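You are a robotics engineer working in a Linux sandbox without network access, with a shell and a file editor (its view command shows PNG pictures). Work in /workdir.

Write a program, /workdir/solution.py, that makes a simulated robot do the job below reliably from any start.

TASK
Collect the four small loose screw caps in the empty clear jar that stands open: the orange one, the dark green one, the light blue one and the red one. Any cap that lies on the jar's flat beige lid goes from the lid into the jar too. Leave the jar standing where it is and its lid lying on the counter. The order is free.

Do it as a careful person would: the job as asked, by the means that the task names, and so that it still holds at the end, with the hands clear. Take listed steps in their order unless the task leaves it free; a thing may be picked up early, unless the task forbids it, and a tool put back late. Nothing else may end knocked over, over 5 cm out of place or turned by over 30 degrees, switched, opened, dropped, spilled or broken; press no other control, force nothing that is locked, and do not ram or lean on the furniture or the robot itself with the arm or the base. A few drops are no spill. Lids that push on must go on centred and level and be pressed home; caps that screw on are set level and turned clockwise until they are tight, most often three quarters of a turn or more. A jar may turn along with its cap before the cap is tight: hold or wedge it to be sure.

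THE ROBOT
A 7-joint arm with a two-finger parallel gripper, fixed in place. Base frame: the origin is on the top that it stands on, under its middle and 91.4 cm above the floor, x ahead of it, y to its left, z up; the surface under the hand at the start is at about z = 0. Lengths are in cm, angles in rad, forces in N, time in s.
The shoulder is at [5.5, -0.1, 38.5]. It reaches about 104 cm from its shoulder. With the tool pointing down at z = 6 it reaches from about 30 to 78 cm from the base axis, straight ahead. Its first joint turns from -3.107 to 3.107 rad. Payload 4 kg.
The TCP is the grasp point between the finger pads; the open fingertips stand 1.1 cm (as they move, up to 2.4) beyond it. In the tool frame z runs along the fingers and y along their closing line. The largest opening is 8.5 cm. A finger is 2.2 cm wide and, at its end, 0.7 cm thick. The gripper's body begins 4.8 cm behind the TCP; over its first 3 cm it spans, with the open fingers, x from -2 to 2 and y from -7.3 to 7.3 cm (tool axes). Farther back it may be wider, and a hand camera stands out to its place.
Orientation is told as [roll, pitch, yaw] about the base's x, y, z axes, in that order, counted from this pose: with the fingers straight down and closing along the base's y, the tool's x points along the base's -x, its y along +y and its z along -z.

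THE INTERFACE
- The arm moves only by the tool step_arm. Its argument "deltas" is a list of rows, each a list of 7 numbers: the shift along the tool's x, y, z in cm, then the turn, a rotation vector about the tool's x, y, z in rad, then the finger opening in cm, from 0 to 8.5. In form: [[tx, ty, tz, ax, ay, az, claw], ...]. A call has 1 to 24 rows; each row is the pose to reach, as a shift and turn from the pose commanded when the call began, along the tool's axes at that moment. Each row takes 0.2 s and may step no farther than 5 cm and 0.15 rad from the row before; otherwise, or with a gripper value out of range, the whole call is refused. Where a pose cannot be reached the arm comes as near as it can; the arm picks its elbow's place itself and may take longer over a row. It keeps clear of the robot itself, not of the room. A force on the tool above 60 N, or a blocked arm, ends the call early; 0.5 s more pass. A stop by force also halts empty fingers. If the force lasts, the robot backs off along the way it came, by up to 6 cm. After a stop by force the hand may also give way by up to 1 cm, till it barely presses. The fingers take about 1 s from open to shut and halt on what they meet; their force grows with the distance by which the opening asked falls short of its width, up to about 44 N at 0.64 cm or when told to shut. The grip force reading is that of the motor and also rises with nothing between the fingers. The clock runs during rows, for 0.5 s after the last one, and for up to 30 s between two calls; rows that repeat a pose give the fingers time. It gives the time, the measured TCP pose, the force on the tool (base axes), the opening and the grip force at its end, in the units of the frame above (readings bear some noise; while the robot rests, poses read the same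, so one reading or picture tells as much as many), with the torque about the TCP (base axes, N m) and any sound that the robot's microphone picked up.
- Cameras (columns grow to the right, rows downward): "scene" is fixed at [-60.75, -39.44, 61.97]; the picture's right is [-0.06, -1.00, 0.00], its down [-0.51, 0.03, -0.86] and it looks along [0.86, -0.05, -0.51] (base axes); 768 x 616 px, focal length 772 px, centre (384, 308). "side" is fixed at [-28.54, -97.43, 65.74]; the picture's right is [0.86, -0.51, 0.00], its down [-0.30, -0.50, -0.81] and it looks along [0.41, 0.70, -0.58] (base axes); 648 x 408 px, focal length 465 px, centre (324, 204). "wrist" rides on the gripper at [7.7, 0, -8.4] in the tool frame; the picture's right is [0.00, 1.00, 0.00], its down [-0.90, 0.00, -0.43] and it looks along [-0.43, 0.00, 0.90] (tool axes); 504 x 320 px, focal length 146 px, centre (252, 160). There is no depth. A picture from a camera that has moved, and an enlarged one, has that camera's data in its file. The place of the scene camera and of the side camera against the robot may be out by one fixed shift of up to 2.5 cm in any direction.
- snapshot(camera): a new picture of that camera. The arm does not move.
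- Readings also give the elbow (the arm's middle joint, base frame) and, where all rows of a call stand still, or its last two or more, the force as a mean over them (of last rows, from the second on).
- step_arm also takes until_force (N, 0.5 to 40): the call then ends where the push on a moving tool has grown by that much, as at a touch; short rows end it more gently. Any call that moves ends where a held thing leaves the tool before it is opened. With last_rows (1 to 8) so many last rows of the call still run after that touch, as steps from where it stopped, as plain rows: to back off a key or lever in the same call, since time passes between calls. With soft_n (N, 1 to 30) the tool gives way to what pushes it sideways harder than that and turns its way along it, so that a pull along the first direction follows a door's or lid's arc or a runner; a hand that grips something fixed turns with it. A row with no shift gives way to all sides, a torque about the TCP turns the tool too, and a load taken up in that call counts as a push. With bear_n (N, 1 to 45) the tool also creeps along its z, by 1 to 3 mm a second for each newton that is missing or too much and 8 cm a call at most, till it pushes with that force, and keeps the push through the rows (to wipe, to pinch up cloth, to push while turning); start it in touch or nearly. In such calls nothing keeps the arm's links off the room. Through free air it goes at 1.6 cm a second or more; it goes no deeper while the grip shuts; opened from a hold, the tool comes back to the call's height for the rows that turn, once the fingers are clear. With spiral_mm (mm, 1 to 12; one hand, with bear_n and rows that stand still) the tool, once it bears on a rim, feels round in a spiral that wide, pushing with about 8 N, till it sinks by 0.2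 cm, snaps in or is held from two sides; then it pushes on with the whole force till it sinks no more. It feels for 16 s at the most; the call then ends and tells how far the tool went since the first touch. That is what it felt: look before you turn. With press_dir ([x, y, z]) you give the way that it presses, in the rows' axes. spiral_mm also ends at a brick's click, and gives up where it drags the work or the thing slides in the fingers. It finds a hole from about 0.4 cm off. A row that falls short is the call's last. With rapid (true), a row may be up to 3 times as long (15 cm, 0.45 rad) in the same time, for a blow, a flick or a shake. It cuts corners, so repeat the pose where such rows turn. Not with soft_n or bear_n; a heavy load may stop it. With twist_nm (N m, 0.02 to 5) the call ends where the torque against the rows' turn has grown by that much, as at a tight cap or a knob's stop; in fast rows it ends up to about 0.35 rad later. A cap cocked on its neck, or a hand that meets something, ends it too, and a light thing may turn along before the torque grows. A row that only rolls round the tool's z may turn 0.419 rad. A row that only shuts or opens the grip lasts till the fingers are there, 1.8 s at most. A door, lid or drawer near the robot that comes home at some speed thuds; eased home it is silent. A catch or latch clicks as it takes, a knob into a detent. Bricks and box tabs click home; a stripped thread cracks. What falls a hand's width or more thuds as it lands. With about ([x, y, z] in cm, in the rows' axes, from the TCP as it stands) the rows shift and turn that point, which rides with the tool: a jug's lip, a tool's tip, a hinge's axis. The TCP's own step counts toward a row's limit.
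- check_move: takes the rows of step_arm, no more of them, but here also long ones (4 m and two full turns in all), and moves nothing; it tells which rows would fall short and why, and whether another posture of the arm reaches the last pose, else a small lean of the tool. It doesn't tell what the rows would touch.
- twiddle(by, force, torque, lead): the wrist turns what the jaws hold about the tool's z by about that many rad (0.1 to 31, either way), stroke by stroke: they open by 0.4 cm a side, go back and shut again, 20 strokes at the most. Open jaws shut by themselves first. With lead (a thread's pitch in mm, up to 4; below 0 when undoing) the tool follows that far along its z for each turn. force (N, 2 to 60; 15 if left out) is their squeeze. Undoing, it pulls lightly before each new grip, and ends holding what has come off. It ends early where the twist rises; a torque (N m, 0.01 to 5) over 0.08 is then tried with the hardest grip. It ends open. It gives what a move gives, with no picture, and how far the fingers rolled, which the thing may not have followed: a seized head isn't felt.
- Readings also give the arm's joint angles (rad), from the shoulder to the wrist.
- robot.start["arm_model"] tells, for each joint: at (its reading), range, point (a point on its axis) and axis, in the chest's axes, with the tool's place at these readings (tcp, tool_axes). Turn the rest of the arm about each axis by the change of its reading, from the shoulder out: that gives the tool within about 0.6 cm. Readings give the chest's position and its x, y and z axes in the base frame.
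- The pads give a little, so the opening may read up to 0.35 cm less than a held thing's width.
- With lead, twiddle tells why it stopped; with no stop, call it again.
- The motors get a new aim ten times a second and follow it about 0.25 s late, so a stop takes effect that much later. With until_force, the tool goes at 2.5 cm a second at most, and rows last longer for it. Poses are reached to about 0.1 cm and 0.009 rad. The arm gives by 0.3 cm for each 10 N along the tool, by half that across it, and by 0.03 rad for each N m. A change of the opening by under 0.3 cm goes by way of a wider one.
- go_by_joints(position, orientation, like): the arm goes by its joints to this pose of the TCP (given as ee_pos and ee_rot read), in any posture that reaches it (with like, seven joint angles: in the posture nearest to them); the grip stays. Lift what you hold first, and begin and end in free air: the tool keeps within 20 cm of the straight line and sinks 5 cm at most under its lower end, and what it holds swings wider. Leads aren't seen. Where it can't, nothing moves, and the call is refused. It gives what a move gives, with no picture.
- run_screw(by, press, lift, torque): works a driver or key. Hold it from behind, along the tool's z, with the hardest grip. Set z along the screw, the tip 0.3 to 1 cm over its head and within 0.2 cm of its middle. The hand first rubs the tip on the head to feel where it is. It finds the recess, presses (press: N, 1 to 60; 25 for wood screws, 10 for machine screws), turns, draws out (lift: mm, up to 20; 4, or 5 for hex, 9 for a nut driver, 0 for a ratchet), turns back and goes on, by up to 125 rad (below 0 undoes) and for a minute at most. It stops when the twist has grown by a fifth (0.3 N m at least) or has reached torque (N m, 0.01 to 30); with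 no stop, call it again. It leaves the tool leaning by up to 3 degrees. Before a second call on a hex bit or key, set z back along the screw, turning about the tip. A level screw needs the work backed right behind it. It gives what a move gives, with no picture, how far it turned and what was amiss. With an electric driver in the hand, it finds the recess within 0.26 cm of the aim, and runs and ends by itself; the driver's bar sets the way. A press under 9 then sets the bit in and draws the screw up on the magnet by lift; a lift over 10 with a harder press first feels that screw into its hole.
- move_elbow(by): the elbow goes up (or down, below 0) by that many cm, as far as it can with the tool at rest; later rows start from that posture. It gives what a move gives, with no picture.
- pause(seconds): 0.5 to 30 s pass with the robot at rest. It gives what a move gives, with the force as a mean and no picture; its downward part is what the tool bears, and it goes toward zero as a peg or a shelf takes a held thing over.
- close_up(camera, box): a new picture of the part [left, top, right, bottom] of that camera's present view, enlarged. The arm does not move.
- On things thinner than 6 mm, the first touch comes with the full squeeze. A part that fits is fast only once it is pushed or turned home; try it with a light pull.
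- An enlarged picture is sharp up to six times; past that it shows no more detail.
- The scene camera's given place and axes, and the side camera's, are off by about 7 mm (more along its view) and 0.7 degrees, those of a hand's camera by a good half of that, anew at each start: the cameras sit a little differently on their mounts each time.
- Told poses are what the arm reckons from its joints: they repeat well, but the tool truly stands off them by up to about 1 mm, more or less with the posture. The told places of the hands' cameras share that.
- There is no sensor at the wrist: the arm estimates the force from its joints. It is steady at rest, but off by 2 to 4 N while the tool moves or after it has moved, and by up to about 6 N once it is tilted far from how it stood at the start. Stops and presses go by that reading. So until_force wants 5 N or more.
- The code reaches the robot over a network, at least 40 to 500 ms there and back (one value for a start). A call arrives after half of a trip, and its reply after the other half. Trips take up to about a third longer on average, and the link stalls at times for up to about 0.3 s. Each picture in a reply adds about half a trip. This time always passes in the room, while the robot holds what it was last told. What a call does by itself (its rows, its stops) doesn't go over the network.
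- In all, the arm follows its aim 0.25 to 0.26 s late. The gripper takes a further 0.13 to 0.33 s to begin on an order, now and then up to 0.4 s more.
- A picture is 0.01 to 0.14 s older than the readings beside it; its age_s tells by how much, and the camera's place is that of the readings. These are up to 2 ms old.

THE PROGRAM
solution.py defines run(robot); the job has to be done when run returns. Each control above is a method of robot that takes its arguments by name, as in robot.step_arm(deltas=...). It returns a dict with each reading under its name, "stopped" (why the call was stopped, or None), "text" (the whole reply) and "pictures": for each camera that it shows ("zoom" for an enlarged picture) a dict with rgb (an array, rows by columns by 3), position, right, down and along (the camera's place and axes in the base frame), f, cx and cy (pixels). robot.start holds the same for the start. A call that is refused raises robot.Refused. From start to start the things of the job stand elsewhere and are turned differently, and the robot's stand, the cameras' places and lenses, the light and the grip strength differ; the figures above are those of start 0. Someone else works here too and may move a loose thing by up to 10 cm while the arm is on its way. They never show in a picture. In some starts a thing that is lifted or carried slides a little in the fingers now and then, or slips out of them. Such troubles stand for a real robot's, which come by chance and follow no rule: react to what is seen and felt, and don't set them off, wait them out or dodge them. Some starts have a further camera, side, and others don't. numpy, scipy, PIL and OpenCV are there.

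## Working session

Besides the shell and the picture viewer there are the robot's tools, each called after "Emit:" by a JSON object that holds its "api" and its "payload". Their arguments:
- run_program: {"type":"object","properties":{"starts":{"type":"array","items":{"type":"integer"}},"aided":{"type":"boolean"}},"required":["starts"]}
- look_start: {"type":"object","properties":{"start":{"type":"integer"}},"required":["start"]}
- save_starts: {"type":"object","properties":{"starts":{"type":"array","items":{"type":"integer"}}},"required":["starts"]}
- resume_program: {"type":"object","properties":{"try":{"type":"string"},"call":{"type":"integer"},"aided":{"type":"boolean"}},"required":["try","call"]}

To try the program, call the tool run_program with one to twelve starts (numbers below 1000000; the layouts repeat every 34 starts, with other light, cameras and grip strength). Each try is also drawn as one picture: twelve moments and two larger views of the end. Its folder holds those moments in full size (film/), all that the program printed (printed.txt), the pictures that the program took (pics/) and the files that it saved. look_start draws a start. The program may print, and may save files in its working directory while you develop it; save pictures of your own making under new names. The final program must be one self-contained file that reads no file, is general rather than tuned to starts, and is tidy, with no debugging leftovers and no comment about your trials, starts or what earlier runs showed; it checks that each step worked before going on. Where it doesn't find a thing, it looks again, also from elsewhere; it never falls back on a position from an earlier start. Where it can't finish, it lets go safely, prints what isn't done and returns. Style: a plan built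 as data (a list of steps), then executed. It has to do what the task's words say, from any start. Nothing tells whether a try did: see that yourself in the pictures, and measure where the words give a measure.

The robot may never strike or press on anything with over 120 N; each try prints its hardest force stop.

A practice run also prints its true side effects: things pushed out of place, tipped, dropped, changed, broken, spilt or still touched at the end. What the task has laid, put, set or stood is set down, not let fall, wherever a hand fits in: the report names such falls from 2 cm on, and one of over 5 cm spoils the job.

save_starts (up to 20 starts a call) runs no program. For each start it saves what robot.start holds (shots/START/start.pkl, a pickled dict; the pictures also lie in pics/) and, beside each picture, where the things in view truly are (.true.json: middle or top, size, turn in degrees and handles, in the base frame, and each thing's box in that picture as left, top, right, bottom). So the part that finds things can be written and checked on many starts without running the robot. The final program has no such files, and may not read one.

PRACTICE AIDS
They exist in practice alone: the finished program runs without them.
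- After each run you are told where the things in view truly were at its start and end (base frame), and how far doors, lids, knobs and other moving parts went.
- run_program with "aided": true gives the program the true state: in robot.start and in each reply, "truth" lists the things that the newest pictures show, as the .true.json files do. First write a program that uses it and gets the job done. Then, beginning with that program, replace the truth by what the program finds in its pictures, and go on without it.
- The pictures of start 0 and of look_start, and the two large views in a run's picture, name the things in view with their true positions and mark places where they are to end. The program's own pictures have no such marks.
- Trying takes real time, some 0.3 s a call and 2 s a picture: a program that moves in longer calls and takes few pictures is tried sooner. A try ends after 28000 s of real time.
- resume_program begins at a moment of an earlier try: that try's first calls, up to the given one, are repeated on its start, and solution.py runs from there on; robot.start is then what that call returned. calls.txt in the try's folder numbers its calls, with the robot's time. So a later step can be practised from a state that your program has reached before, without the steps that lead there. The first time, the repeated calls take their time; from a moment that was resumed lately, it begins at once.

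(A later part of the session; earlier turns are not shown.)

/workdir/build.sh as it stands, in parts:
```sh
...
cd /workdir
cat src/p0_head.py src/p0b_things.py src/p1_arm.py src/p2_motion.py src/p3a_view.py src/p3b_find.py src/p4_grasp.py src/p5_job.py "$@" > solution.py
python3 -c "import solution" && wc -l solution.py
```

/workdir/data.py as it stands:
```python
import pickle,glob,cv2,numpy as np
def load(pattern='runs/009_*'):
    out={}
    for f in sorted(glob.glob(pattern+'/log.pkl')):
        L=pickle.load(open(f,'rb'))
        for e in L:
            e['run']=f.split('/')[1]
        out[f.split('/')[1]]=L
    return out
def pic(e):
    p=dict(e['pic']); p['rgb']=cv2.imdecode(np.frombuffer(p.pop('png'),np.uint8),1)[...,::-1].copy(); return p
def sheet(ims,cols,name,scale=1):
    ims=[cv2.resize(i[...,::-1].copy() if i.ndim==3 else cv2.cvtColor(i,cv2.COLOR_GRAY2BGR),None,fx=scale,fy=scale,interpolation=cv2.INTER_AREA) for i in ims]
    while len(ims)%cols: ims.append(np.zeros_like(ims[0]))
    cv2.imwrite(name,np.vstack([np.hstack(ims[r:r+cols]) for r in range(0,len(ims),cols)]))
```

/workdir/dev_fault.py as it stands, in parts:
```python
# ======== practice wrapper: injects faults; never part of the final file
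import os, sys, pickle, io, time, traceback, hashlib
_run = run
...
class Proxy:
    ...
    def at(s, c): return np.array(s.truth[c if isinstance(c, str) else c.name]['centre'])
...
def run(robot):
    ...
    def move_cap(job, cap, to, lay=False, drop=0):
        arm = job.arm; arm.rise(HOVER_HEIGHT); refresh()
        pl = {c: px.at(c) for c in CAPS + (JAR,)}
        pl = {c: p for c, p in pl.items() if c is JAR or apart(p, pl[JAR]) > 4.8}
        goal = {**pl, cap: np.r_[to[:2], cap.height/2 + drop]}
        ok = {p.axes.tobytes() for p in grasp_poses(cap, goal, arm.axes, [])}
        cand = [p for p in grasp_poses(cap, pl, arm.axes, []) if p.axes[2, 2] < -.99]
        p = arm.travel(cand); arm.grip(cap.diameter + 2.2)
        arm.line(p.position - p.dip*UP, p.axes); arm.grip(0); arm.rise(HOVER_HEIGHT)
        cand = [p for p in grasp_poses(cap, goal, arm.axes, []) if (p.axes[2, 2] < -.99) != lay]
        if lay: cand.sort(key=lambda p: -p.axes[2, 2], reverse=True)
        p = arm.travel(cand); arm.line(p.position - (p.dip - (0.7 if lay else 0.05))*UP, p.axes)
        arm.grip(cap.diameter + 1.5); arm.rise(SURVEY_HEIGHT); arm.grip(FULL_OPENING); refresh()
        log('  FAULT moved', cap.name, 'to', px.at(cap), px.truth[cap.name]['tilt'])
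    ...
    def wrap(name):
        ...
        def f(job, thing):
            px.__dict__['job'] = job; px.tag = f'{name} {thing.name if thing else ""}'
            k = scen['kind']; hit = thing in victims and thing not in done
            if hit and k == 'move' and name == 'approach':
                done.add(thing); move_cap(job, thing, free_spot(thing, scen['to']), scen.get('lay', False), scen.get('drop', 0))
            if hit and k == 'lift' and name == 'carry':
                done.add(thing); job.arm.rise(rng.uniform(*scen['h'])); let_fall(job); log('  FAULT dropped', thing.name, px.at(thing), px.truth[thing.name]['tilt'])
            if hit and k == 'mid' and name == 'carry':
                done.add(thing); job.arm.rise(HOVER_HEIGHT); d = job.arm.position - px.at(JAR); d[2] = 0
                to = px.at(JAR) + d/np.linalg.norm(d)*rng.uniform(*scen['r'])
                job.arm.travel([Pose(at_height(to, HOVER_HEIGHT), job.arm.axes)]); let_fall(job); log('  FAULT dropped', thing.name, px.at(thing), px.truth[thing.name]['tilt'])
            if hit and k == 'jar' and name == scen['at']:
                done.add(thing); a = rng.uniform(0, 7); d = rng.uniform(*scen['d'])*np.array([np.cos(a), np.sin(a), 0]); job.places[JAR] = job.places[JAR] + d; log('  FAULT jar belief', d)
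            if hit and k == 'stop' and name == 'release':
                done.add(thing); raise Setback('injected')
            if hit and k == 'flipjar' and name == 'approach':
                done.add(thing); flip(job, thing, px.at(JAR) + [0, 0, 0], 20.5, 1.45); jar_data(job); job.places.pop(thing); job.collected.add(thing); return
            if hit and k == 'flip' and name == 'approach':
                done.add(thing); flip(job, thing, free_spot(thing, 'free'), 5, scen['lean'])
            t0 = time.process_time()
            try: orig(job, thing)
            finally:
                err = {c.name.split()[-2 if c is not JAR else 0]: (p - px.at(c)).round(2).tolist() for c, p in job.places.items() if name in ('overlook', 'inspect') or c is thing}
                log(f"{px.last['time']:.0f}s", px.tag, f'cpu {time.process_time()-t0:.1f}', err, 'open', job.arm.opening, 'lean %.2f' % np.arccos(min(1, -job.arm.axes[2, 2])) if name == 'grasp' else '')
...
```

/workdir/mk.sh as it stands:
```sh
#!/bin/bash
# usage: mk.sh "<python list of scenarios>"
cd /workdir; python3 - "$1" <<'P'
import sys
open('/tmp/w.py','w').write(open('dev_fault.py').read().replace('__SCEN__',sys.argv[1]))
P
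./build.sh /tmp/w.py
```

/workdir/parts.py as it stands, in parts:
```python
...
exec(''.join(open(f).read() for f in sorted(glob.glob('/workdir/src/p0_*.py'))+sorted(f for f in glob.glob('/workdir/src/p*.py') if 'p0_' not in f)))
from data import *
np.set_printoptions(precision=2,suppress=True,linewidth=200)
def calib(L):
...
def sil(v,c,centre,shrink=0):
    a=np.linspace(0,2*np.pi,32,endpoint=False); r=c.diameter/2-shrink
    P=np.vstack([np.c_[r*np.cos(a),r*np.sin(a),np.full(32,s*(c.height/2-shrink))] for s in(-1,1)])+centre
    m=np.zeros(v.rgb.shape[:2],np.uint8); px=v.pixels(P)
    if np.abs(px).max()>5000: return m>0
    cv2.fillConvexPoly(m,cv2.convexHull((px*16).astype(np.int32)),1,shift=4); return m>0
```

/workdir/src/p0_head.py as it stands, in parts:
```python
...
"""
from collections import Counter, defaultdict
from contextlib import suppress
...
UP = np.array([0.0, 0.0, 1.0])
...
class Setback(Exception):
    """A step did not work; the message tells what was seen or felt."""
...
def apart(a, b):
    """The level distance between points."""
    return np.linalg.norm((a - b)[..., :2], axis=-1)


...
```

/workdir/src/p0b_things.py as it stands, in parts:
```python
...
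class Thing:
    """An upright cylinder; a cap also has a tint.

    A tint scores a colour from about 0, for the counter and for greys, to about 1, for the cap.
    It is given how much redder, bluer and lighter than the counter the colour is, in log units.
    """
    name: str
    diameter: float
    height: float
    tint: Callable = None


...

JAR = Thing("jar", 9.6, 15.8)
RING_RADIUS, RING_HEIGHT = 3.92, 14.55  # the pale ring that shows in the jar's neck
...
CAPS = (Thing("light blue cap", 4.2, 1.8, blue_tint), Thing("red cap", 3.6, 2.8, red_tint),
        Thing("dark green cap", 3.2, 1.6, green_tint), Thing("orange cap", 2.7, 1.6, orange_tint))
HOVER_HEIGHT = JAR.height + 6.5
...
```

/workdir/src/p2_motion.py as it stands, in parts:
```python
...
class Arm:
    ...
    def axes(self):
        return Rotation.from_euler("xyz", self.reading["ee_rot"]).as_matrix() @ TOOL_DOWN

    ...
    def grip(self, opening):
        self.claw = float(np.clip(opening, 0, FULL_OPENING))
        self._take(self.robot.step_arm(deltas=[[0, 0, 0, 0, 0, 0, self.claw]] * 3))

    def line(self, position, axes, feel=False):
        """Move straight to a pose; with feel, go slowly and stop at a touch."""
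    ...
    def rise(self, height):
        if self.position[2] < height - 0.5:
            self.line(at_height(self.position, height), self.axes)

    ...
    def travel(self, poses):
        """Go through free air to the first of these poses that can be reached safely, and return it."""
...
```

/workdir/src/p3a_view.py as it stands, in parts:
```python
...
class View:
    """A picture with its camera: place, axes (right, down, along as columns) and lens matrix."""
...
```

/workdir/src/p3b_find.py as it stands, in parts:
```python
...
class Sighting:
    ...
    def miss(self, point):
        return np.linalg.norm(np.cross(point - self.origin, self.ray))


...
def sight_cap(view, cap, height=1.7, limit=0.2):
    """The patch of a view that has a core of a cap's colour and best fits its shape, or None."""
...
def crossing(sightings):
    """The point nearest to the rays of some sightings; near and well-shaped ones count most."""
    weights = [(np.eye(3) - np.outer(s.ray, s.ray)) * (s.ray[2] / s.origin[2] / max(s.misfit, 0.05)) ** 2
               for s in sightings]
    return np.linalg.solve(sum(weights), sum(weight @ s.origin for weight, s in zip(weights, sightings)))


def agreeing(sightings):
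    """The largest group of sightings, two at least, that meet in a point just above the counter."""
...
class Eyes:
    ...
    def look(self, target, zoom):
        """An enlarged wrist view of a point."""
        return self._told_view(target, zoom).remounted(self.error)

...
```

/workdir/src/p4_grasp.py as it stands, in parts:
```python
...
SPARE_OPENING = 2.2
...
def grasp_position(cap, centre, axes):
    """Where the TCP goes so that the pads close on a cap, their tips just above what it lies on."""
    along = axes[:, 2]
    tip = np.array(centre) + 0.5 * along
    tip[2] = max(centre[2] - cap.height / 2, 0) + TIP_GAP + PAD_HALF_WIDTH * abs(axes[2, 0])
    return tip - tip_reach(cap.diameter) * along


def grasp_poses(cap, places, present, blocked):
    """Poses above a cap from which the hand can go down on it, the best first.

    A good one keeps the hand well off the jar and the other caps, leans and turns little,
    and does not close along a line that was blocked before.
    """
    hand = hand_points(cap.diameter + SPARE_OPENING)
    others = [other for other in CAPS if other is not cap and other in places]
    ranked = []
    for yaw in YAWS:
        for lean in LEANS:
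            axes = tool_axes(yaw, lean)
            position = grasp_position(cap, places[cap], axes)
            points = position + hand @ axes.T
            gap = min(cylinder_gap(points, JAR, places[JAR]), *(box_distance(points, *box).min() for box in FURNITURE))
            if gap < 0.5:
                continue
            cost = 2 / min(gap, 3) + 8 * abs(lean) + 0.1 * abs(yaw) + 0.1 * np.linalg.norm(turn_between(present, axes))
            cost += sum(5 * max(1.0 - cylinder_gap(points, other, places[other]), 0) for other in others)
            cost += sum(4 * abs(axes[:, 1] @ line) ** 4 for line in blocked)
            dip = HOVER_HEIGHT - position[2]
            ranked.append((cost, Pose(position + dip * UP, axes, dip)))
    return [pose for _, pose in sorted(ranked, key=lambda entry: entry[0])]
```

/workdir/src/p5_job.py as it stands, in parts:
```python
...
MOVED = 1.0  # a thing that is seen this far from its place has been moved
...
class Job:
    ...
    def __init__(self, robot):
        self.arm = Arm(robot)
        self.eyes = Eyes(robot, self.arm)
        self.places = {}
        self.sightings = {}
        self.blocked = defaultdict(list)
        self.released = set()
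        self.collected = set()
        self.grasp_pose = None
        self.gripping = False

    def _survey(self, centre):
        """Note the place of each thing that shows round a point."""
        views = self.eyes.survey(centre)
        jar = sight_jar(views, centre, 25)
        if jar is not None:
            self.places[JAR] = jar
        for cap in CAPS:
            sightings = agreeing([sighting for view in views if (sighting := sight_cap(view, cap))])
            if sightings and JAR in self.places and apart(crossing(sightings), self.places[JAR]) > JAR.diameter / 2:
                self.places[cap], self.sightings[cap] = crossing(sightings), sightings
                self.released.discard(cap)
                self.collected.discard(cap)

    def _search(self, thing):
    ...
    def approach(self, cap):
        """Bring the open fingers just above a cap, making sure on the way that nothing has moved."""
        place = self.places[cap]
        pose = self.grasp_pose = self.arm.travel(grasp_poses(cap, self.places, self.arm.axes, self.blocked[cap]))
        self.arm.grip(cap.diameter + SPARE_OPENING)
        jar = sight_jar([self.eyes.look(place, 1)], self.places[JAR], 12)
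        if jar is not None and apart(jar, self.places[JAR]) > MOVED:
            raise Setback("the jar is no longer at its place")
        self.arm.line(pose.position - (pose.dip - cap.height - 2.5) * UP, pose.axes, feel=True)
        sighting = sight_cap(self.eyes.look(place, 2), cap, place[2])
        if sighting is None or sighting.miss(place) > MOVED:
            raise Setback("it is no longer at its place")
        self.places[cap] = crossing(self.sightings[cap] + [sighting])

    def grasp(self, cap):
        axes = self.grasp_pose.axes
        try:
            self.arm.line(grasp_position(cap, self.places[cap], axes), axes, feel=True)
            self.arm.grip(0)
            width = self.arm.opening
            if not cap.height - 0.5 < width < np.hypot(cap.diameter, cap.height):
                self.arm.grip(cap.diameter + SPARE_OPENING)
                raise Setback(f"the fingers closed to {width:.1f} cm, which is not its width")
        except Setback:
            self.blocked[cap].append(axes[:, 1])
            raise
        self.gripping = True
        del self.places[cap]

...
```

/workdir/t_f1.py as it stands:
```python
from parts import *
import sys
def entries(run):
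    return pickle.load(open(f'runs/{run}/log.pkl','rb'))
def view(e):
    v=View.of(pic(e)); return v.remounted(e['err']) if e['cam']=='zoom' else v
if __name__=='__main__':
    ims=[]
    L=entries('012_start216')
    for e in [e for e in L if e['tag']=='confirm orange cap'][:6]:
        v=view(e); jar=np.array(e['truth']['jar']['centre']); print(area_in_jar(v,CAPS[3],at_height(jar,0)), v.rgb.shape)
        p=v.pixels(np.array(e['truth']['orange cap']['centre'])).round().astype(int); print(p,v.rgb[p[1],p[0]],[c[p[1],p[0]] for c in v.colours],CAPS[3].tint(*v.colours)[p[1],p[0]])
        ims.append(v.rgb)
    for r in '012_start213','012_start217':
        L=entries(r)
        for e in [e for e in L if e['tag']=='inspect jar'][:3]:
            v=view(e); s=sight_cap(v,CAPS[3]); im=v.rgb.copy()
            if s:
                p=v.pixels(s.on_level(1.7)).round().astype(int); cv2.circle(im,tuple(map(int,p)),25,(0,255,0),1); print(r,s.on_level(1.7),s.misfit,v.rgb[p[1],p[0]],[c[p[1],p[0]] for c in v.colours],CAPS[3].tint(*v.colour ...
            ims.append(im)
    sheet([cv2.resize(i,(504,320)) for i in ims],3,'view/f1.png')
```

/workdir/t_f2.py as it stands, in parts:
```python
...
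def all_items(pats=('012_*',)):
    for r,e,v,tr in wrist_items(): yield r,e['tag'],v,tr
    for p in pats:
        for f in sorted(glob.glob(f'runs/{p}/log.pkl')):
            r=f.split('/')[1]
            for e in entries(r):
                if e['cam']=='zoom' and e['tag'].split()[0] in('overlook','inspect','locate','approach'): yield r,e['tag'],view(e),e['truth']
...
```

Emit:
{"api": "run_program", "payload": {"starts": [222,223,224,225,226,227], "aided": true}}

```text
start 222: the program ran to its end; ended at 574 s after 279 calls; force stops 0; side effects: none; picture: runs/014_start222/film.png
truly, at the start (base frame, cm): orange bottle cap middle [3.0, -42.0, 2.3], turned -90.0 degrees; clear jar middle [1.0, -57.0, 7.9], turned -90.0 degrees; lid middle [3.0, -38.2, 2.3], turned -90.0 degrees; lid middle [-6.0, -47.0, 0.9], turned -90.0 degrees; lid middle [0.0, -69.0, 1.4], turned -90.0 degrees; kettle lid middle [33.0, -33.6, 21.5], turned to -0.0 degrees (shut 0.0, open 82.0); kettle middle [33.0, -36.4, 11.4], turned -90.0 degrees; kettle switch middle [23.3, -38.8, 3.8], turned to 0.0 degrees (shut 0.0, open 14.0); lid middle [3.0, -40.0, 0.8], turned -90.0 degrees; kettle base plug middle [48.8, -24.0, 21.6], turned -90.0 degrees; lid middle [41.5, -55.0, 15.4], turned -90.0 degrees; measuring jug middle [22.0, -10.0, 7.3], turned -70.0 degrees; lid middle [40.0, -13.0, 13.4], turned -90.0 degrees; kettle base middle [33.0, -33.2, 1.2], turned -90.0 degrees
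truly, at the end (base frame, cm): orange bottle cap middle [0.0, -53.8, 1.7], turned -160.0 degrees; clear jar middle [1.0, -57.0, 7.9], turned -90.0 degrees; lid middle [6.2, -44.8, 0.8], turned 120.0 degrees; lid middle [1.0, -57.4, 1.3], turned -90.0 degrees; lid middle [1.4, -59.3, 3.5], turned -46.0 degrees; kitchen scale tare button middle [14.4, -67.5, 1.9], slid to -0.0 (shut 0.0, open 0.2); slice of bread middle [16.9, -82.0, 1.9]; kitchen scale middle [23.0, -62.0, 0.9], turned -90.0 degrees; bread board middle [17.0, -82.0, 0.6], turned -90.0 degrees; lid middle [2.9, -40.1, 0.8], turned -90.0 degrees
truly, parts that move: kettle lid turns from 0 (shut) to 82 (open) degrees: -0 at the start, -0 to -0 on the way, -0 at the end; kettle switch turns from 0 (shut) to 14 (open) degrees: 0 at the start, 0 to 0 on the way, 0 at the end; kitchen scale tare button slides from 0 (shut) to 2 (open) mm: -0 at the start, -0 to -0 on the way, -0 at the end; toaster browning dial turns from 0 (shut) to 250 (open) degrees: 100 at the start, 100 to 100 on the way, 100 at the end; plate drawer slides from 0 (shut) to 450 (open) mm: 0 at the start, 0 to 0 on the way, 0 at the end

start 223: the program ran to its end; ended at 236 s after 131 calls; force stops 0; side effects: none; picture: runs/014_start223/film.png
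truly, at the start (base frame, cm): orange bottle cap middle [3.0, -37.0, 2.3], turned -90.0 degrees; clear jar middle [1.0, -52.0, 7.9], turned -90.0 degrees; lid middle [3.0, -33.2, 2.3], turned -90.0 degrees; lid middle [-6.0, -42.0, 0.9], turned -90.0 degrees; lid middle [0.0, -64.0, 1.4], turned -90.0 degrees; lid middle [3.0, -35.0, 0.8], turned -90.0 degrees
truly, at the end (base frame, cm): orange bottle cap middle [1.0, -51.9, 7.4], turned -101.0 degrees; clear jar middle [1.0, -52.0, 7.9], turned -90.0 degrees; lid middle [1.5, -52.0, 5.8], turned -89.0 degrees; lid middle [1.3, -51.7, 1.3], turned -89.0 degrees; lid middle [1.1, -52.0, 3.6], turned -93.0 degrees; kitchen scale tare button middle [14.4, -62.5, 1.9], slid to -0.0 (shut 0.0, open 0.2); slice of bread middle [16.9, -77.0, 1.9]; kitchen scale middle [23.0, -57.0, 0.9], turned -90.0 degrees; bread board middle [17.0, -77.0, 0.6], turned -90.0 degrees; lid middle [3.0, -35.0, 0.7], turned -90.0 degrees
truly, parts that move: kettle lid turns from 0 (shut) to 82 (open) degrees: -0 at the start, -0 to -0 on the way, -0 at the end; kettle switch turns from 0 (shut) to 14 (open) degrees: 0 at the start, 0 to 0 on the way, 0 at the end; kitchen scale tare button slides from 0 (shut) to 2 (open) mm: -0 at the start, -0 to -0 on the way, -0 at the end; toaster cancel button slides from 0 (shut) to 2 (open) mm: -0 at the start, -0 to -0 on the way, -0 at the end; toaster browning dial turns from 0 (shut) to 250 (open) degrees: 100 at the start, 100 to 100 on the way, 100 at the end; plate drawer slides from 0 (shut) to 450 (open) mm: 0 at the start, 0 to 0 on the way, 0 at the end

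start 224: the program ran to its end; ended at 480 s after 227 calls; force stops 0; side effects: none; picture: runs/014_start224/film.png
truly, at the start (base frame, cm): orange bottle cap middle [3.0, -42.0, 2.3], turned -90.0 degrees; clear jar middle [1.0, -57.0, 7.9], turned -90.0 degrees; lid middle [3.0, -38.2, 2.3], turned -90.0 degrees; lid middle [-6.0, -47.0, 0.9], turned -90.0 degrees; lid middle [0.0, -69.0, 1.4], turned -90.0 degrees; kettle lid middle [33.0, -33.6, 21.5], turned to -0.0 degrees (shut 0.0, open 82.0); kettle base plug middle [48.8, -24.0, 21.6], turned -90.0 degrees; kettle middle [33.0, -36.4, 11.4], turned -90.0 degrees; lid middle [40.0, -13.0, 13.4], turned -90.0 degrees; kettle switch middle [23.3, -38.8, 3.8], turned to 0.0 degrees (shut 0.0, open 14.0); lid middle [41.5, -55.0, 15.4], turned -90.0 degrees; kettle base middle [33.0, -33.2, 1.2], turned -90.0 degrees; kettle base cord middle [46.4, -24.6, 6.8]; measuring jug middle [22.0, -10.0, 7.3], turned -70.0 degrees; jar of ground coffee middle [40.0, -13.0, 6.9], turned -90.0 degrees; jar of rice middle [41.5, -55.0, 7.9], turned -90.0 degrees
truly, at the end (base frame, cm): orange bottle cap middle [1.5, -60.3, 1.7], turned -173.0 degrees; clear jar middle [1.0, -57.0, 7.9], turned -90.0 degrees; lid middle [1.4, -58.1, 3.4], turned -169.0 degrees; lid middle [1.0, -57.0, 1.3], turned -88.0 degrees; lid middle [0.5, -54.8, 3.5], turned 113.0 degrees; kitchen scale tare button middle [14.4, -67.5, 1.9], slid to -0.0 (shut 0.0, open 0.2); slice of bread middle [16.9, -82.0, 1.9]; kitchen scale middle [23.0, -62.0, 0.9], turned -90.0 degrees; bread board middle [17.0, -82.0, 0.6], turned -90.0 degrees; lid middle [3.1, -40.0, 0.8], turned -90.0 degrees
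truly, parts that move: kettle lid turns from 0 (shut) to 82 (open) degrees: -0 at the start, -0 to -0 on the way, -0 at the end; kettle switch turns from 0 (shut) to 14 (open) degrees: 0 at the start, 0 to 0 on the way, 0 at the end; kitchen scale tare button slides from 0 (shut) to 2 (open) mm: -0 at the start, -0 to -0 on the way, -0 at the end; toaster browning dial turns from 0 (shut) to 250 (open) degrees: 100 at the start, 100 to 100 on the way, 100 at the end; plate drawer slides from 0 (shut) to 450 (open) mm: 0 at the start, 0 to 0 on the way, 0 at the end; toaster cancel button slides from 0 (shut) to 2 (open) mm: -0 at the start, -0 to -0 on the way, -0 at the end

start 225: the program ran to its end; ended at 309 s after 176 calls; force stops 0; side effects: none; picture: runs/014_start225/film.png
truly, at the start (base frame, cm): orange bottle cap middle [3.0, -37.0, 2.3], turned -90.0 degrees; clear jar middle [1.0, -52.0, 7.9], turned -90.0 degrees; lid middle [3.0, -33.2, 2.3], turned -90.0 degrees; lid middle [-6.0, -42.0, 0.9], turned -90.0 degrees; lid middle [0.0, -64.0, 1.4], turned -90.0 degrees; kettle lid middle [33.0, -28.6, 21.5], turned to -0.0 degrees (shut 0.0, open 82.0); kettle switch middle [23.3, -33.8, 3.8], turned to 0.0 degrees (shut 0.0, open 14.0); kettle middle [33.0, -31.4, 11.4], turned -90.0 degrees; lid middle [3.0, -35.0, 0.8], turned -90.0 degrees; lid middle [41.5, -50.0, 15.4], turned -90.0 degrees; kitchen scale middle [23.0, -57.0, 0.9], turned -90.0 degrees; kitchen scale tare button middle [14.4, -62.5, 1.9], slid to -0.0 (shut 0.0, open 0.2); jar of rice middle [41.5, -50.0, 7.9], turned -90.0 degrees; kettle base middle [33.0, -28.2, 1.2], turned -90.0 degrees
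truly, at the end (base frame, cm): orange bottle cap middle [1.0, -52.0, 3.1], turned 65.0 degrees; clear jar middle [1.0, -52.0, 7.9], turned -90.0 degrees; lid middle [0.8, -52.0, 1.2], turned -95.0 degrees; lid middle [0.9, -52.0, 4.2], turned -85.0 degrees; lid middle [0.8, -52.0, 3.4], turned 2.0 degrees; kitchen scale tare button middle [14.4, -62.5, 1.9], slid to -0.0 (shut 0.0, open 0.2); slice of bread middle [16.9, -77.0, 1.9]; kitchen scale middle [23.0, -57.0, 0.9], turned -90.0 degrees; bread board middle [17.0, -77.0, 0.6], turned -90.0 degrees; lid middle [3.0, -35.0, 0.7], turned -90.0 degrees
truly, parts that move: kettle lid turns from 0 (shut) to 82 (open) degrees: -0 at the start, -0 to -0 on the way, -0 at the end; kettle switch turns from 0 (shut) to 14 (open) degrees: 0 at the start, 0 to 0 on the way, 0 at the end; kitchen scale tare button slides from 0 (shut) to 2 (open) mm: -0 at the start, -0 to -0 on the way, -0 at the end; toaster cancel button slides from 0 (shut) to 2 (open) mm: -0 at the start, -0 to -0 on the way, -0 at the end; plate drawer slides from 0 (shut) to 450 (open) mm: 0 at the start, 0 to 0 on the way, 0 at the end; toaster browning dial turns from 0 (shut) to 250 (open) degrees: 100 at the start, 100 to 100 on the way, 100 at the end; toaster lever slides from 0 (shut) to 76 (open) mm: -0 at the start, -0 to -0 on the way, -0 at the end

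start 226: the program ran to its end; ended at 151 s after 99 calls; force stops 0; side effects: none; picture: runs/014_start226/film.png
truly, at the start (base frame, cm): orange bottle cap middle [3.0, -37.0, 2.3], turned -90.0 degrees; clear jar middle [1.0, -52.0, 7.9], turned -90.0 degrees; lid middle [3.0, -33.2, 2.3], turned -90.0 degrees; lid middle [-6.0, -42.0, 0.9], turned -90.0 degrees; lid middle [0.0, -64.0, 1.4], turned -90.0 degrees
truly, at the end (base frame, cm): orange bottle cap middle [1.1, -52.0, 7.4], turned -33.0 degrees; clear jar middle [1.0, -52.0, 7.9], turned -90.0 degrees; lid middle [1.0, -51.9, 5.8], turned -89.0 degrees; lid middle [0.9, -52.0, 1.3], turned -89.0 degrees; lid middle [1.0, -52.2, 3.6], turned -65.0 degrees; kitchen scale tare button middle [14.4, -62.5, 1.9], slid to -0.0 (shut 0.0, open 0.2); slice of bread middle [16.9, -77.0, 1.9]; kitchen scale middle [23.0, -57.0, 0.9], turned -90.0 degrees; bread board middle [17.0, -77.0, 0.6], turned -90.0 degrees; lid middle [3.0, -35.0, 0.7], turned -90.0 degrees; lid middle [41.5, -50.0, 15.4], turned -90.0 degrees
truly, parts that move: kettle lid turns from 0 (shut) to 82 (open) degrees: -0 at the start, -0 to -0 on the way, -0 at the end; kettle switch turns from 0 (shut) to 14 (open) degrees: 0 at the start, 0 to 0 on the way, 0 at the end; kitchen scale tare button slides from 0 (shut) to 2 (open) mm: -0 at the start, -0 to -0 on the way, -0 at the end; toaster browning dial turns from 0 (shut) to 250 (open) degrees: 100 at the start, 100 to 100 on the way, 100 at the end; toaster cancel button slides from 0 (shut) to 2 (open) mm: -0 at the start, -0 to -0 on the way, -0 at the end; plate drawer slides from 0 (shut) to 450 (open) mm: 0 at the start, 0 to 0 on the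 way, 0 at the end

start 227: the program ran to its end; ended at 239 s after 122 calls; force stops 0; side effects: none; picture: runs/014_start227/film.png
truly, at the start (base frame, cm): orange bottle cap middle [3.0, -37.0, 2.3], turned -90.0 degrees; clear jar middle [1.0, -52.0, 7.9], turned -90.0 degrees; lid middle [3.0, -33.2, 2.3], turned -90.0 degrees; lid middle [-6.0, -42.0, 0.9], turned -90.0 degrees; lid middle [0.0, -64.0, 1.4], turned -90.0 degrees
truly, at the end (base frame, cm): orange bottle cap middle [0.1, -51.6, 4.6], turned -84.0 degrees; clear jar middle [1.0, -52.0, 7.9], turned -90.0 degrees; lid middle [0.5, -52.4, 3.0], turned -89.0 degrees; lid middle [0.9, -51.9, 1.3], turned -88.0 degrees; lid middle [2.6, -50.0, 3.9], turned -27.0 degrees; kitchen scale tare button middle [14.4, -62.5, 1.9], slid to -0.0 (shut 0.0, open 0.2); slice of bread middle [16.9, -77.0, 1.9]; kitchen scale middle [23.0, -57.0, 0.9], turned -90.0 degrees; bread board middle [17.0, -77.0, 0.6], turned -90.0 degrees; lid middle [3.0, -35.0, 0.7], turned -90.0 degrees
truly, parts that move: kettle lid turns from 0 (shut) to 82 (open) degrees: -0 at the start, -0 to -0 on the way, -0 at the end; kettle switch turns from 0 (shut) to 14 (open) degrees: 0 at the start, 0 to 0 on the way, 0 at the end; kitchen scale tare button slides from 0 (shut) to 2 (open) mm: -0 at the start, -0 to -0 on the way, -0 at the end; toaster cancel button slides from 0 (shut) to 2 (open) mm: -0 at the start, -0 to -0 on the way, -0 at the end; toaster browning dial turns from 0 (shut) to 250 (open) degrees: 100 at the start, 100 to 100 on the way, 100 at the end
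```

```bash
cd /workdir; cat > rep.sh <<'EOF'
#!/bin/bash
for d in runs/$1_*; do echo "=== $d"; grep -vE '^[0-9]+s (clear_hand|release|locate|confirm|overlook|approach|carry|inspect)|lean 0.0|None \[.heard: thud.\]' $d/dev.txt | sed 's/cwd [^ ]* //' | cut -c1-170 | head -${2:-24}; done
EOF
chmod +x rep.sh; ./rep.sh 014
```

```text
=== runs/014_start222
scenario {'kind': 'move', 'to': 'free', 'n': 4, 'noside': 1}
  FAULT moved light blue cap to [ -9.3 -51.2   0.9] 0
approach light blue cap: it is no longer at its place
approach red cap: the arm fell short of its pose
  FAULT moved dark green cap to [  6.2 -44.8   0.8] 0
approach dark green cap: it is no longer at its place
  FAULT moved orange cap to [ -3.3 -39.2   0.8] 0
approach orange cap: it is no longer at its place
260s grasp red cap cpu 0.0 {} open 3.52 lean 0.13
   reply step_arm stopped in row 2: the force on the tool changed by as much as was asked; the commanded pose now lies on the row's line, as far along as the tool got []
grasp dark green cap: the arm stopped in row 2: the force on the tool changed by as much as was asked; the commanded pose now lies on the row's line, as far along as the 
   reply step_arm stopped in row 2: the force on the tool changed by as much as was asked; the commanded pose now lies on the row's line, as far along as the tool got []
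grasp orange cap: the arm stopped in row 2: the force on the tool changed by as much as was asked; the commanded pose now lies on the row's line, as far along as the tool
approach dark green cap: it is no longer at its place
   reply step_arm stopped in row 2: the force on the tool changed by as much as was asked; the commanded pose now lies on the row's line, as far along as the tool got []
grasp orange cap: the arm stopped in row 2: the force on the tool changed by as much as was asked; the commanded pose now lies on the row's line, as far along as the tool
approach dark green cap: it is no longer at its place
approach dark green cap: it is no longer at its place
approach dark green cap: it is no longer at its place
Not done: not seen in the jar: dark green cap.
END {'light blue cap': 'in', 'red cap': 'in', 'dark green cap': [6.2, -44.8, 0.8], 'orange cap': 'in'}
=== runs/014_start223
scenario {'kind': 'move', 'to': 'jar', 'n': 3}
approach red cap: the arm has no safe way there
approach dark green cap: the arm has no safe way there
approach orange cap: the arm has no safe way there
All four caps are in the jar.
END {'light blue cap': 'in', 'red cap': 'in', 'dark green cap': 'in', 'orange cap': 'in'}
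=== runs/014_start224
scenario {'kind': 'move', 'to': 'lid', 'n': 3}
  FAULT moved red cap to [  0.6 -46.3   1.4] 0
approach red cap: it is no longer at its place
  FAULT moved dark green cap to [  8.2 -42.6   0.8] 0
approach dark green cap: it is no longer at its place
  FAULT moved orange cap to [ -3.1 -38.1   0.8] 0
approach orange cap: it is no longer at its place
256s grasp red cap cpu 0.0 {} open 3.48 lean 0.12
   reply step_arm stopped in row 2: the force on the tool changed by as much as was asked; the commanded pose now lies on the row's line, as far along as the tool got []
grasp dark green cap: the arm stopped in row 2: the force on the tool changed by as much as was asked; the commanded pose now lies on the row's line, as far along as the 
   reply step_arm stopped in row 2: the force on the tool changed by as much as was asked; the commanded pose now lies on the row's line, as far along as the tool got []
grasp dark green cap: the arm stopped in row 2: the force on the tool changed by as much as was asked; the commanded pose now lies on the row's line, as far along as the 
   reply step_arm stopped in row 2: the force on the tool changed by as much as was asked; the commanded pose now lies on the row's line, as far along as the tool got []
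grasp dark green cap: the arm stopped in row 2: the force on the tool changed by as much as was asked; the commanded pose now lies on the row's line, as far along as the 
All four caps are in the jar.
END {'light blue cap': 'in', 'red cap': 'in', 'dark green cap': 'in', 'orange cap': 'in'}
=== runs/014_start225
scenario {'kind': 'flip', 'lean': 1.0, 'n': 3}
approach light blue cap: it found no way there; nothing moved
  FAULT flipped red cap to [  2.6 -68.4   1.4] 180
approach red cap: it is no longer at its place
  FAULT flipped orange cap to [  7.9 -38.4   0.8] 180
approach orange cap: it is no longer at its place
approach light blue cap: it is no longer at its place
249s grasp orange cap cpu 0.0 {} open 2.6 lean 0.37
All four caps are in the jar.
END {'light blue cap': 'in', 'red cap': 'in', 'dark green cap': 'in', 'orange cap': 'in'}
=== runs/014_start226
scenario {'kind': 'jar', 'at': 'carry', 'd': (1.5, 9), 'n': 2}
  FAULT jar belief [1.79 2.32 0.  ]
  FAULT jar belief [ 3.09 -3.68  0.  ]
All four caps are in the jar.
END {'light blue cap': 'in', 'red cap': 'in', 'dark green cap': 'in', 'orange cap': 'in'}
=== runs/014_start227
scenario {'kind': 'stop', 'n': 2, 'noside': 1}
release red cap: injected
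release orange cap: injected
All four caps are in the jar.
END {'light blue cap': 'in', 'red cap': 'in', 'dark green cap': 'in', 'orange cap': 'in'}
```

```bash
cd /workdir; cat > t_f5.py <<'EOF'
from t_f1 import *
ims=[]
for s,c in (222,CAPS[2]),(224,CAPS[2]),(222,CAPS[3]):
    L=[e for e in entries(f'014_start{s}') if e['tag']=='approach '+c.name and e['cam']=='zoom' and e['pic']['f']>200]
    for e in L[1:]:
        v=view(e); p=np.array(e['truth'][c.name]['centre']); si=sight_cap(v,c,p[2],9)
        print(s,c.name,e['time'],p,si and (round(si.misfit,2),round(si.miss(p),2)), v.origin)
        ims.append(v.rgb)
sheet([cv2.resize(i,(378,240)) for i in ims],4,'view/f1.png')
EOF
python3 t_f5.py; grep -E "overlook|approach dark" runs/014_start222/dev.txt | tail -12 | cut -c1-160
```

```text
222 dark green cap 288.1 [  6.2 -44.8   0.8] (np.float64(0.04), np.float64(0.14)) [  6.36 -37.55  15.92]
222 dark green cap 360.0 [  6.2 -44.8   0.8] (np.float64(0.25), np.float64(0.06)) [ 13.48 -43.36  15.84]
222 dark green cap 426.9 [  6.2 -44.8   0.8] (np.float64(0.29), np.float64(0.05)) [ 13.36 -43.35  15.95]
222 dark green cap 501.9 [  6.2 -44.8   0.8] (np.float64(0.28), np.float64(0.06)) [ 13.49 -43.34  15.87]
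222 dark green cap 538.2 [  6.2 -44.8   0.8] (np.float64(0.2), np.float64(0.08)) [ 13.36 -43.36  15.73]
224 dark green cap 293.5 [  8.2 -42.6   0.8] (np.float64(0.04), np.float64(0.04)) [  0.35 -42.71  16.17]
224 dark green cap 365.0 [  8.2 -42.6   0.8] (np.float64(0.04), np.float64(0.06)) [  5.92 -35.13  16.1 ]
224 dark green cap 410.2 [  8.2 -42.6   0.8] (np.float64(0.05), np.float64(0.12)) [ 11.91 -35.83  16.21]
224 dark green cap 453.0 [  8.2 -42.6   0.8] (np.float64(0.05), np.float64(0.11)) [  1.33 -38.84  16.11]
222 orange cap 329.8 [ -3.3 -39.2   0.8] (np.float64(0.02), np.float64(0.14)) [ -9.94 -42.99  15.56]
222 orange cap 394.4 [ -3.3 -39.2   0.8] (np.float64(0.03), np.float64(0.15)) [ -1.6  -46.64  15.67]
222 orange cap 463.2 [ -3.3 -39.2   0.8] (np.float64(0.03), np.float64(0.2)) [-10.56 -37.21  15.76]
approach dark green cap: it is no longer at its place
381s overlook  cpu 1.6 {'jar': [-0.11, -0.17, 0.0], 'green': [-0.04, -0.21, 0.31], 'orange': [0.02, -0.11, 0.01]} open 8.53 
412s overlook  cpu 1.1 {'jar': [-0.12, -0.17, 0.0], 'green': [-0.08, -0.21, 0.36], 'orange': [-0.0, -0.14, 0.2]} open 8.53 
427s approach dark green cap cpu 0.7 {'green': [-0.08, -0.21, 0.36]} open 5.45 
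approach dark green cap: it is no longer at its place
448s overlook  cpu 1.7 {'jar': [-0.12, -0.17, 0.0], 'green': [-0.05, -0.22, 0.3], 'orange': [-0.02, -0.16, 0.18]} open 8.53 
502s approach dark green cap cpu 0.9 {'green': [-0.05, -0.22, 0.3]} open 5.4 
approach dark green cap: it is no longer at its place
523s overlook  cpu 2.0 {'jar': [-0.13, -0.17, 0.0], 'green': [-0.06, -0.18, 0.22]} open 8.53 
538s approach dark green cap cpu 0.7 {'green': [-0.06, -0.18, 0.22]} open 5.45 
approach dark green cap: it is no longer at its place
560s overlook  cpu 2.0 {'jar': [-0.12, -0.17, 0.0], 'green': [-0.04, -0.2, 0.28]} open 8.53 
```

View /workdir/view/f1.png

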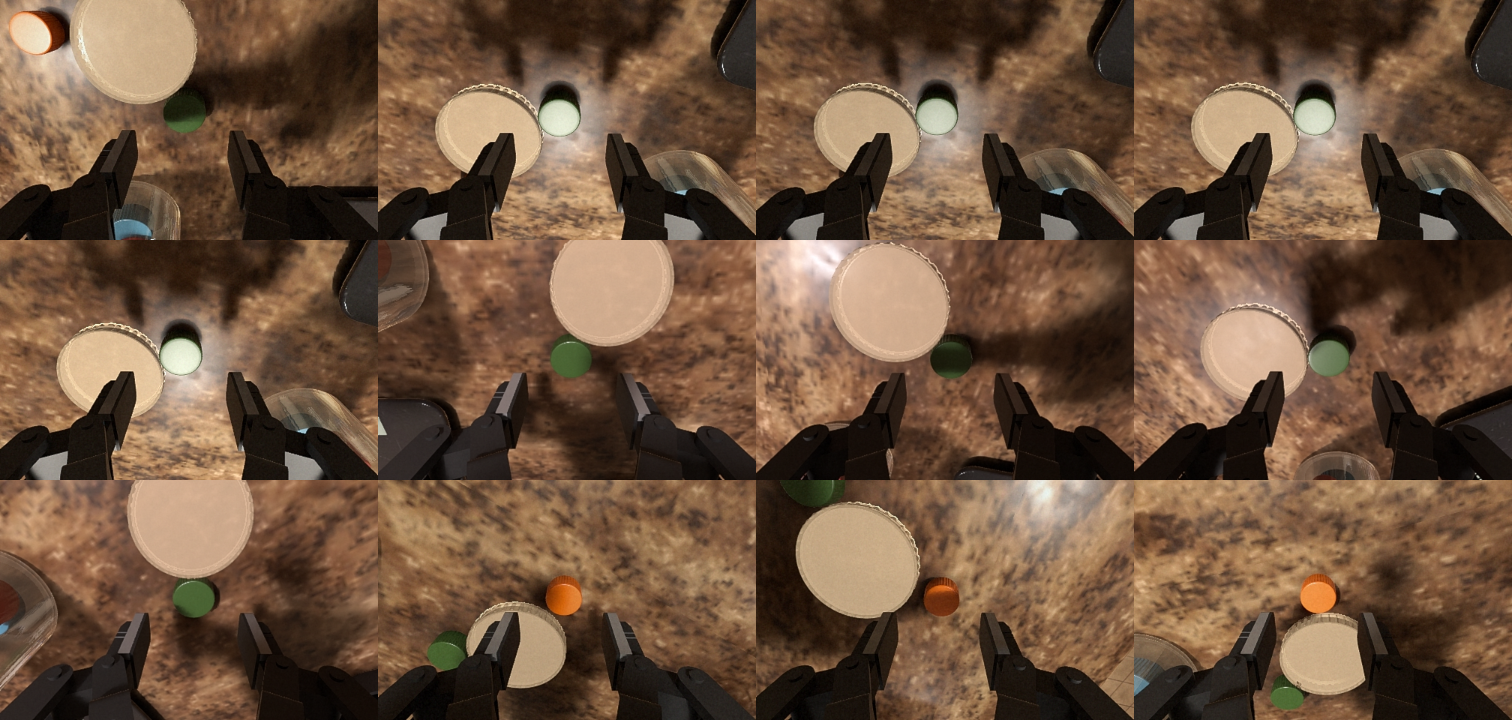

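```bash
cd /workdir; cat > t_lid.py <<'EOF'
from t_f2 import *
LID=Thing('lid',8.2,1.5)
S=[];items=[]
for r,tag,v,tr in all_items(('012_*','013_*','014_*')):
    if tag.split()[0] not in('survey','overlook','inspect') or 'lid' not in tr: continue
    p=np.array(tr['lid']['centre']); m=sil(v,LID,p,0.5)
    for c in CAPS:
        if c.name in tr: m&=~sil(v,c,np.array(tr[c.name]['centre']),-0.3)
    if m.sum()<300 or (sil(v,JAR,np.array(tr['jar']['centre']))&m).any(): continue
    S.append([np.median(c[m]) for c in v.colours]); items.append((v,p))
S=np.array(S); print(len(S),tr['lid']['size']); print(np.percentile(S,[0,2,10,50,90,98,100],axis=0))
pickle.dump([(View(v.rgb,v.origin,v.axes,v.lens),p) for v,p in items] and [(v.rgb,v.origin,v.axes,v.lens,p) for v,p in items],open('/tmp/lid.pkl','wb'))
EOF
python3 t_lid.py; cat > t_lid2.py <<'EOF'
from parts import *
I=[(View(*x[:4]),x[4]) for x in pickle.load(open('/tmp/lid.pkl','rb'))]
for name,f in dict(a=lambda r,b,l:l, b=lambda r,b,l:np.minimum(l,-3*r), c=lambda r,b,l:np.minimum(l,2.5*(b-r)),d=lambda r,b,l:np.minimum(l,-3*r)-np.maximum(b-.3,0)*3,e=lambda r,b,l:.5*l-1.5*r).items():
    L=Thing('lid',8.2,1.5,f); N=Counter(); M=[]
    for v,p in I:
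        s=sight_cap(v,L,0.8); k='none' if s is None else 'ok' if s.miss(p)<.5 else 'near' if s.miss(p)<2 else 'false'; N[k]+=1
        if k=='ok': M.append(s.misfit)
    print(name,N,np.percentile(M,[50,90]))
EOF
python3 t_lid2.py
```

```text
236 [8.2, 8.1, 1.5]
[[-0.24  0.07  0.43]
 [-0.15  0.08  0.44]
 [-0.15  0.08  0.46]
 [-0.14  0.1   0.49]
 [-0.13  0.11  0.53]
 [-0.12  0.11  0.56]
 [-0.11  0.12  0.56]]
a Counter({'ok': 209, 'near': 14, 'false': 12, 'none': 1}) [0.02 0.12]
b Counter({'ok': 165, 'false': 37, 'none': 27, 'near': 7}) [0.02 0.06]
c Counter({'ok': 163, 'none': 36, 'false': 30, 'near': 7}) [0.02 0.05]
d Counter({'ok': 165, 'false': 37, 'none': 27, 'near': 7}) [0.02 0.06]
e Counter({'ok': 191, 'false': 27, 'near': 18}) [0.02 0.05]
```

```bash
cd /workdir; python3 - <<'EOF'
s=open('t_lid2.py').read()
a=s.index('dict(a='); b=s.index('.items()')
s=s[:a]+"dict(a=lambda r,b,l:1-5*np.hypot(r+.14,b-.1)-2*abs(l-.5),b=lambda r,b,l:1-8*np.hypot(r+.14,b-.1)-3*abs(l-.5),c=lambda r,b,l:np.minimum(l,1-8*np.hypot(r+.14,b-.1)),d=lambda r,b,l:1-4*abs(l-.5),e=lambda r,b,l:np.minimum(2*l-.2,1-5*np.hypot(r+.14,b-.1)))"+s[b:]
open('t_lid2.py','w').write(s)
EOF
time python3 t_lid2.py
```

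```text
a Counter({'ok': 160, 'none': 59, 'false': 10, 'near': 7}) [0.02 0.12]
b Counter({'ok': 151, 'none': 79, 'near': 5, 'false': 1}) [0.06 0.13]
c Counter({'ok': 159, 'none': 63, 'false': 7, 'near': 7}) [0.02 0.11]
d Counter({'ok': 186, 'none': 33, 'false': 11, 'near': 6}) [0.06 0.15]
e Counter({'ok': 163, 'none': 53, 'false': 13, 'near': 7}) [0.02 0.06]
real	0m15.501s
user	0m15.533s
sys	0m1.116s
```

```bash
cd /workdir; cat > ed.py <<'EOF'
def sub(f,a,b):
    s=open('/workdir/src/'+f).read(); assert s.count(a)==1,(f,a,s.count(a)); open('/workdir/src/'+f,'w').write(s.replace(a,b))
EOF
python3 - <<'EOF'
from ed import sub
sub('p0b_things.py','''    """An upright cylinder; a cap also has a tint.

    A tint scores a colour from about 0, for the counter and for greys, to about 1, for the cap.''','''    """An upright cylinder; one that is not clear has a tint.

    A tint scores a colour from about 0, for the counter, up to about 1, for the thing.''')
sub('p0b_things.py','''JAR = Thing(''','''def pale_tint(red, blue, light):
    return light


LID = Thing("lid", 8.2, 1.5, pale_tint)
JAR = Thing(''')
sub('p4_grasp.py','''def grasp_poses(cap, places, present, blocked):''','''def grasp_poses(cap, places, present, tried):''')
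sub('p4_grasp.py','''    A good one keeps the hand well off the jar and the other caps, leans and turns little,
    and does not close along a line that was blocked before.''','''    A good one keeps the hand well off the other things, leans and turns little,
    and does not close along a line that was tried in vain.''')
sub('p4_grasp.py','''    others = [other for other in CAPS if other is not cap and other in places]''','''    others = [other for other in places if other not in (cap, JAR)]''')
sub('p4_grasp.py','for line in blocked)','for line in tried)')
sub('p5_job.py','''        self.blocked = defaultdict(list)
''','''        self.attempts = []  # the place and the closing line of each grasp begun
''')
sub('p5_job.py','''        for cap in CAPS:
            sightings = agreeing([sighting for view in views if (sighting := sight_cap(view, cap))])
            if sightings and JAR in self.places and apart(crossing(sightings), self.places[JAR]) > JAR.diameter / 2:
                self.places[cap], self.sightings[cap] = crossing(sightings), sightings
                self.released.discard(cap)
                self.collected.discard(cap)
''','''        for thing in CAPS + (LID,):
            sightings = agreeing([sighting for view in views if (sighting := sight_cap(view, thing))])
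            if sightings and JAR in self.places and apart(crossing(sightings), self.places[JAR]) > JAR.diameter / 2:
                self.places[thing], self.sightings[thing] = crossing(sightings), sightings
                self.released.discard(thing)
                self.collected.discard(thing)
''')
sub('p5_job.py','''        pose = self.grasp_pose = self.arm.travel(grasp_poses(cap, self.places, self.arm.axes, self.blocked[cap]))
''','''        tried = [line for spot, line in self.attempts if apart(spot, place) < MOVED]
        pose = self.grasp_pose = self.arm.travel(grasp_poses(cap, self.places, self.arm.axes, tried))
        self.attempts.append((place, pose.axes[:, 1]))
''')
sub('p5_job.py','''sight_cap(self.eyes.look(place, 2), cap, place[2])''','''sight_cap(self.eyes.look(place, 2), cap, place[2], limit=0.35)''')
sub('p5_job.py','''            raise Setback("it is no longer at its place")''','''            raise Setback("it does not show at its place")''')
sub('p5_job.py','''        try:
            self.arm.line(grasp_position(cap, self.places[cap], axes), axes, feel=True)
            self.arm.grip(0)
            width = self.arm.opening
            if not cap.height - 0.5 < width < np.hypot(cap.diameter, cap.height):
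                self.arm.grip(cap.diameter + SPARE_OPENING)
                raise Setback(f"the fingers closed to {width:.1f} cm, which is not its width")
        except Setback:
            self.blocked[cap].append(axes[:, 1])
            raise
''','''        self.arm.line(grasp_position(cap, self.places[cap], axes), axes, feel=True)
        self.arm.grip(0)
        width = self.arm.opening
        if not cap.height - 0.5 < width < np.hypot(cap.diameter, cap.height):
            self.arm.grip(cap.diameter + SPARE_OPENING)
            raise Setback(f"the fingers closed to {width:.1f} cm, which is not its width")
''')
sub('p0_head.py','from collections import Counter, defaultdict','from collections import Counter')
s=open('dev_fault.py').read()
s=s.replace("""        ok = {p.axes.tobytes() for p in grasp_poses(cap, goal, arm.axes, [])}
        cand = [p for p in grasp_poses(cap, pl, arm.axes, []) if p.axes[2, 2] < -.99]
        p = arm.travel(cand); arm.grip(cap.diameter + 2.2)
        arm.line(p.position - p.dip*UP, p.axes); arm.grip(0); arm.rise(HOVER_HEIGHT)
        cand = [p for p in grasp_poses(cap, goal, arm.axes, []) if (p.axes[2, 2] < -.99) != lay]
        if lay: cand.sort(key=lambda p: -p.axes[2, 2], reverse=True)
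        p = arm.travel(cand); arm.line(p.position - (p.dip - (0.7 if lay else 0.05))*UP, p.axes)
""","""        goal[LID] = px.at('lid')
        p = arm.travel(grasp_poses(cap, pl, arm.axes, [])); arm.grip(cap.diameter + 2.2)
        arm.line(p.position - p.dip*UP, p.axes); arm.grip(0); arm.rise(HOVER_HEIGHT); lean0 = p.axes[2, 0]
        p = arm.travel(grasp_poses(cap, goal, arm.axes, [])); arm.line(p.position - (p.dip - 0.05 - 2*abs(p.axes[2, 0] - lean0))*UP, p.axes)
""")
s=s.replace("c.name.split()[-2 if c is not JAR else 0]","c.name.split()[-2 if c in CAPS else 0]")
s=s.replace("import os, sys,","from collections import defaultdict\nimport os, sys,")
open('dev_fault.py','w').write(s)
s=open('parts.py').read().replace("from data import *","from data import *\nfrom collections import defaultdict"); open('parts.py','w').write(s)
EOF
./mk.sh "[dict(kind='move',to='free',n=4,noside=1),dict(kind='move',to='jar',n=3),dict(kind='move',to='lid',n=3)]"
```

```text
994 solution.py
```

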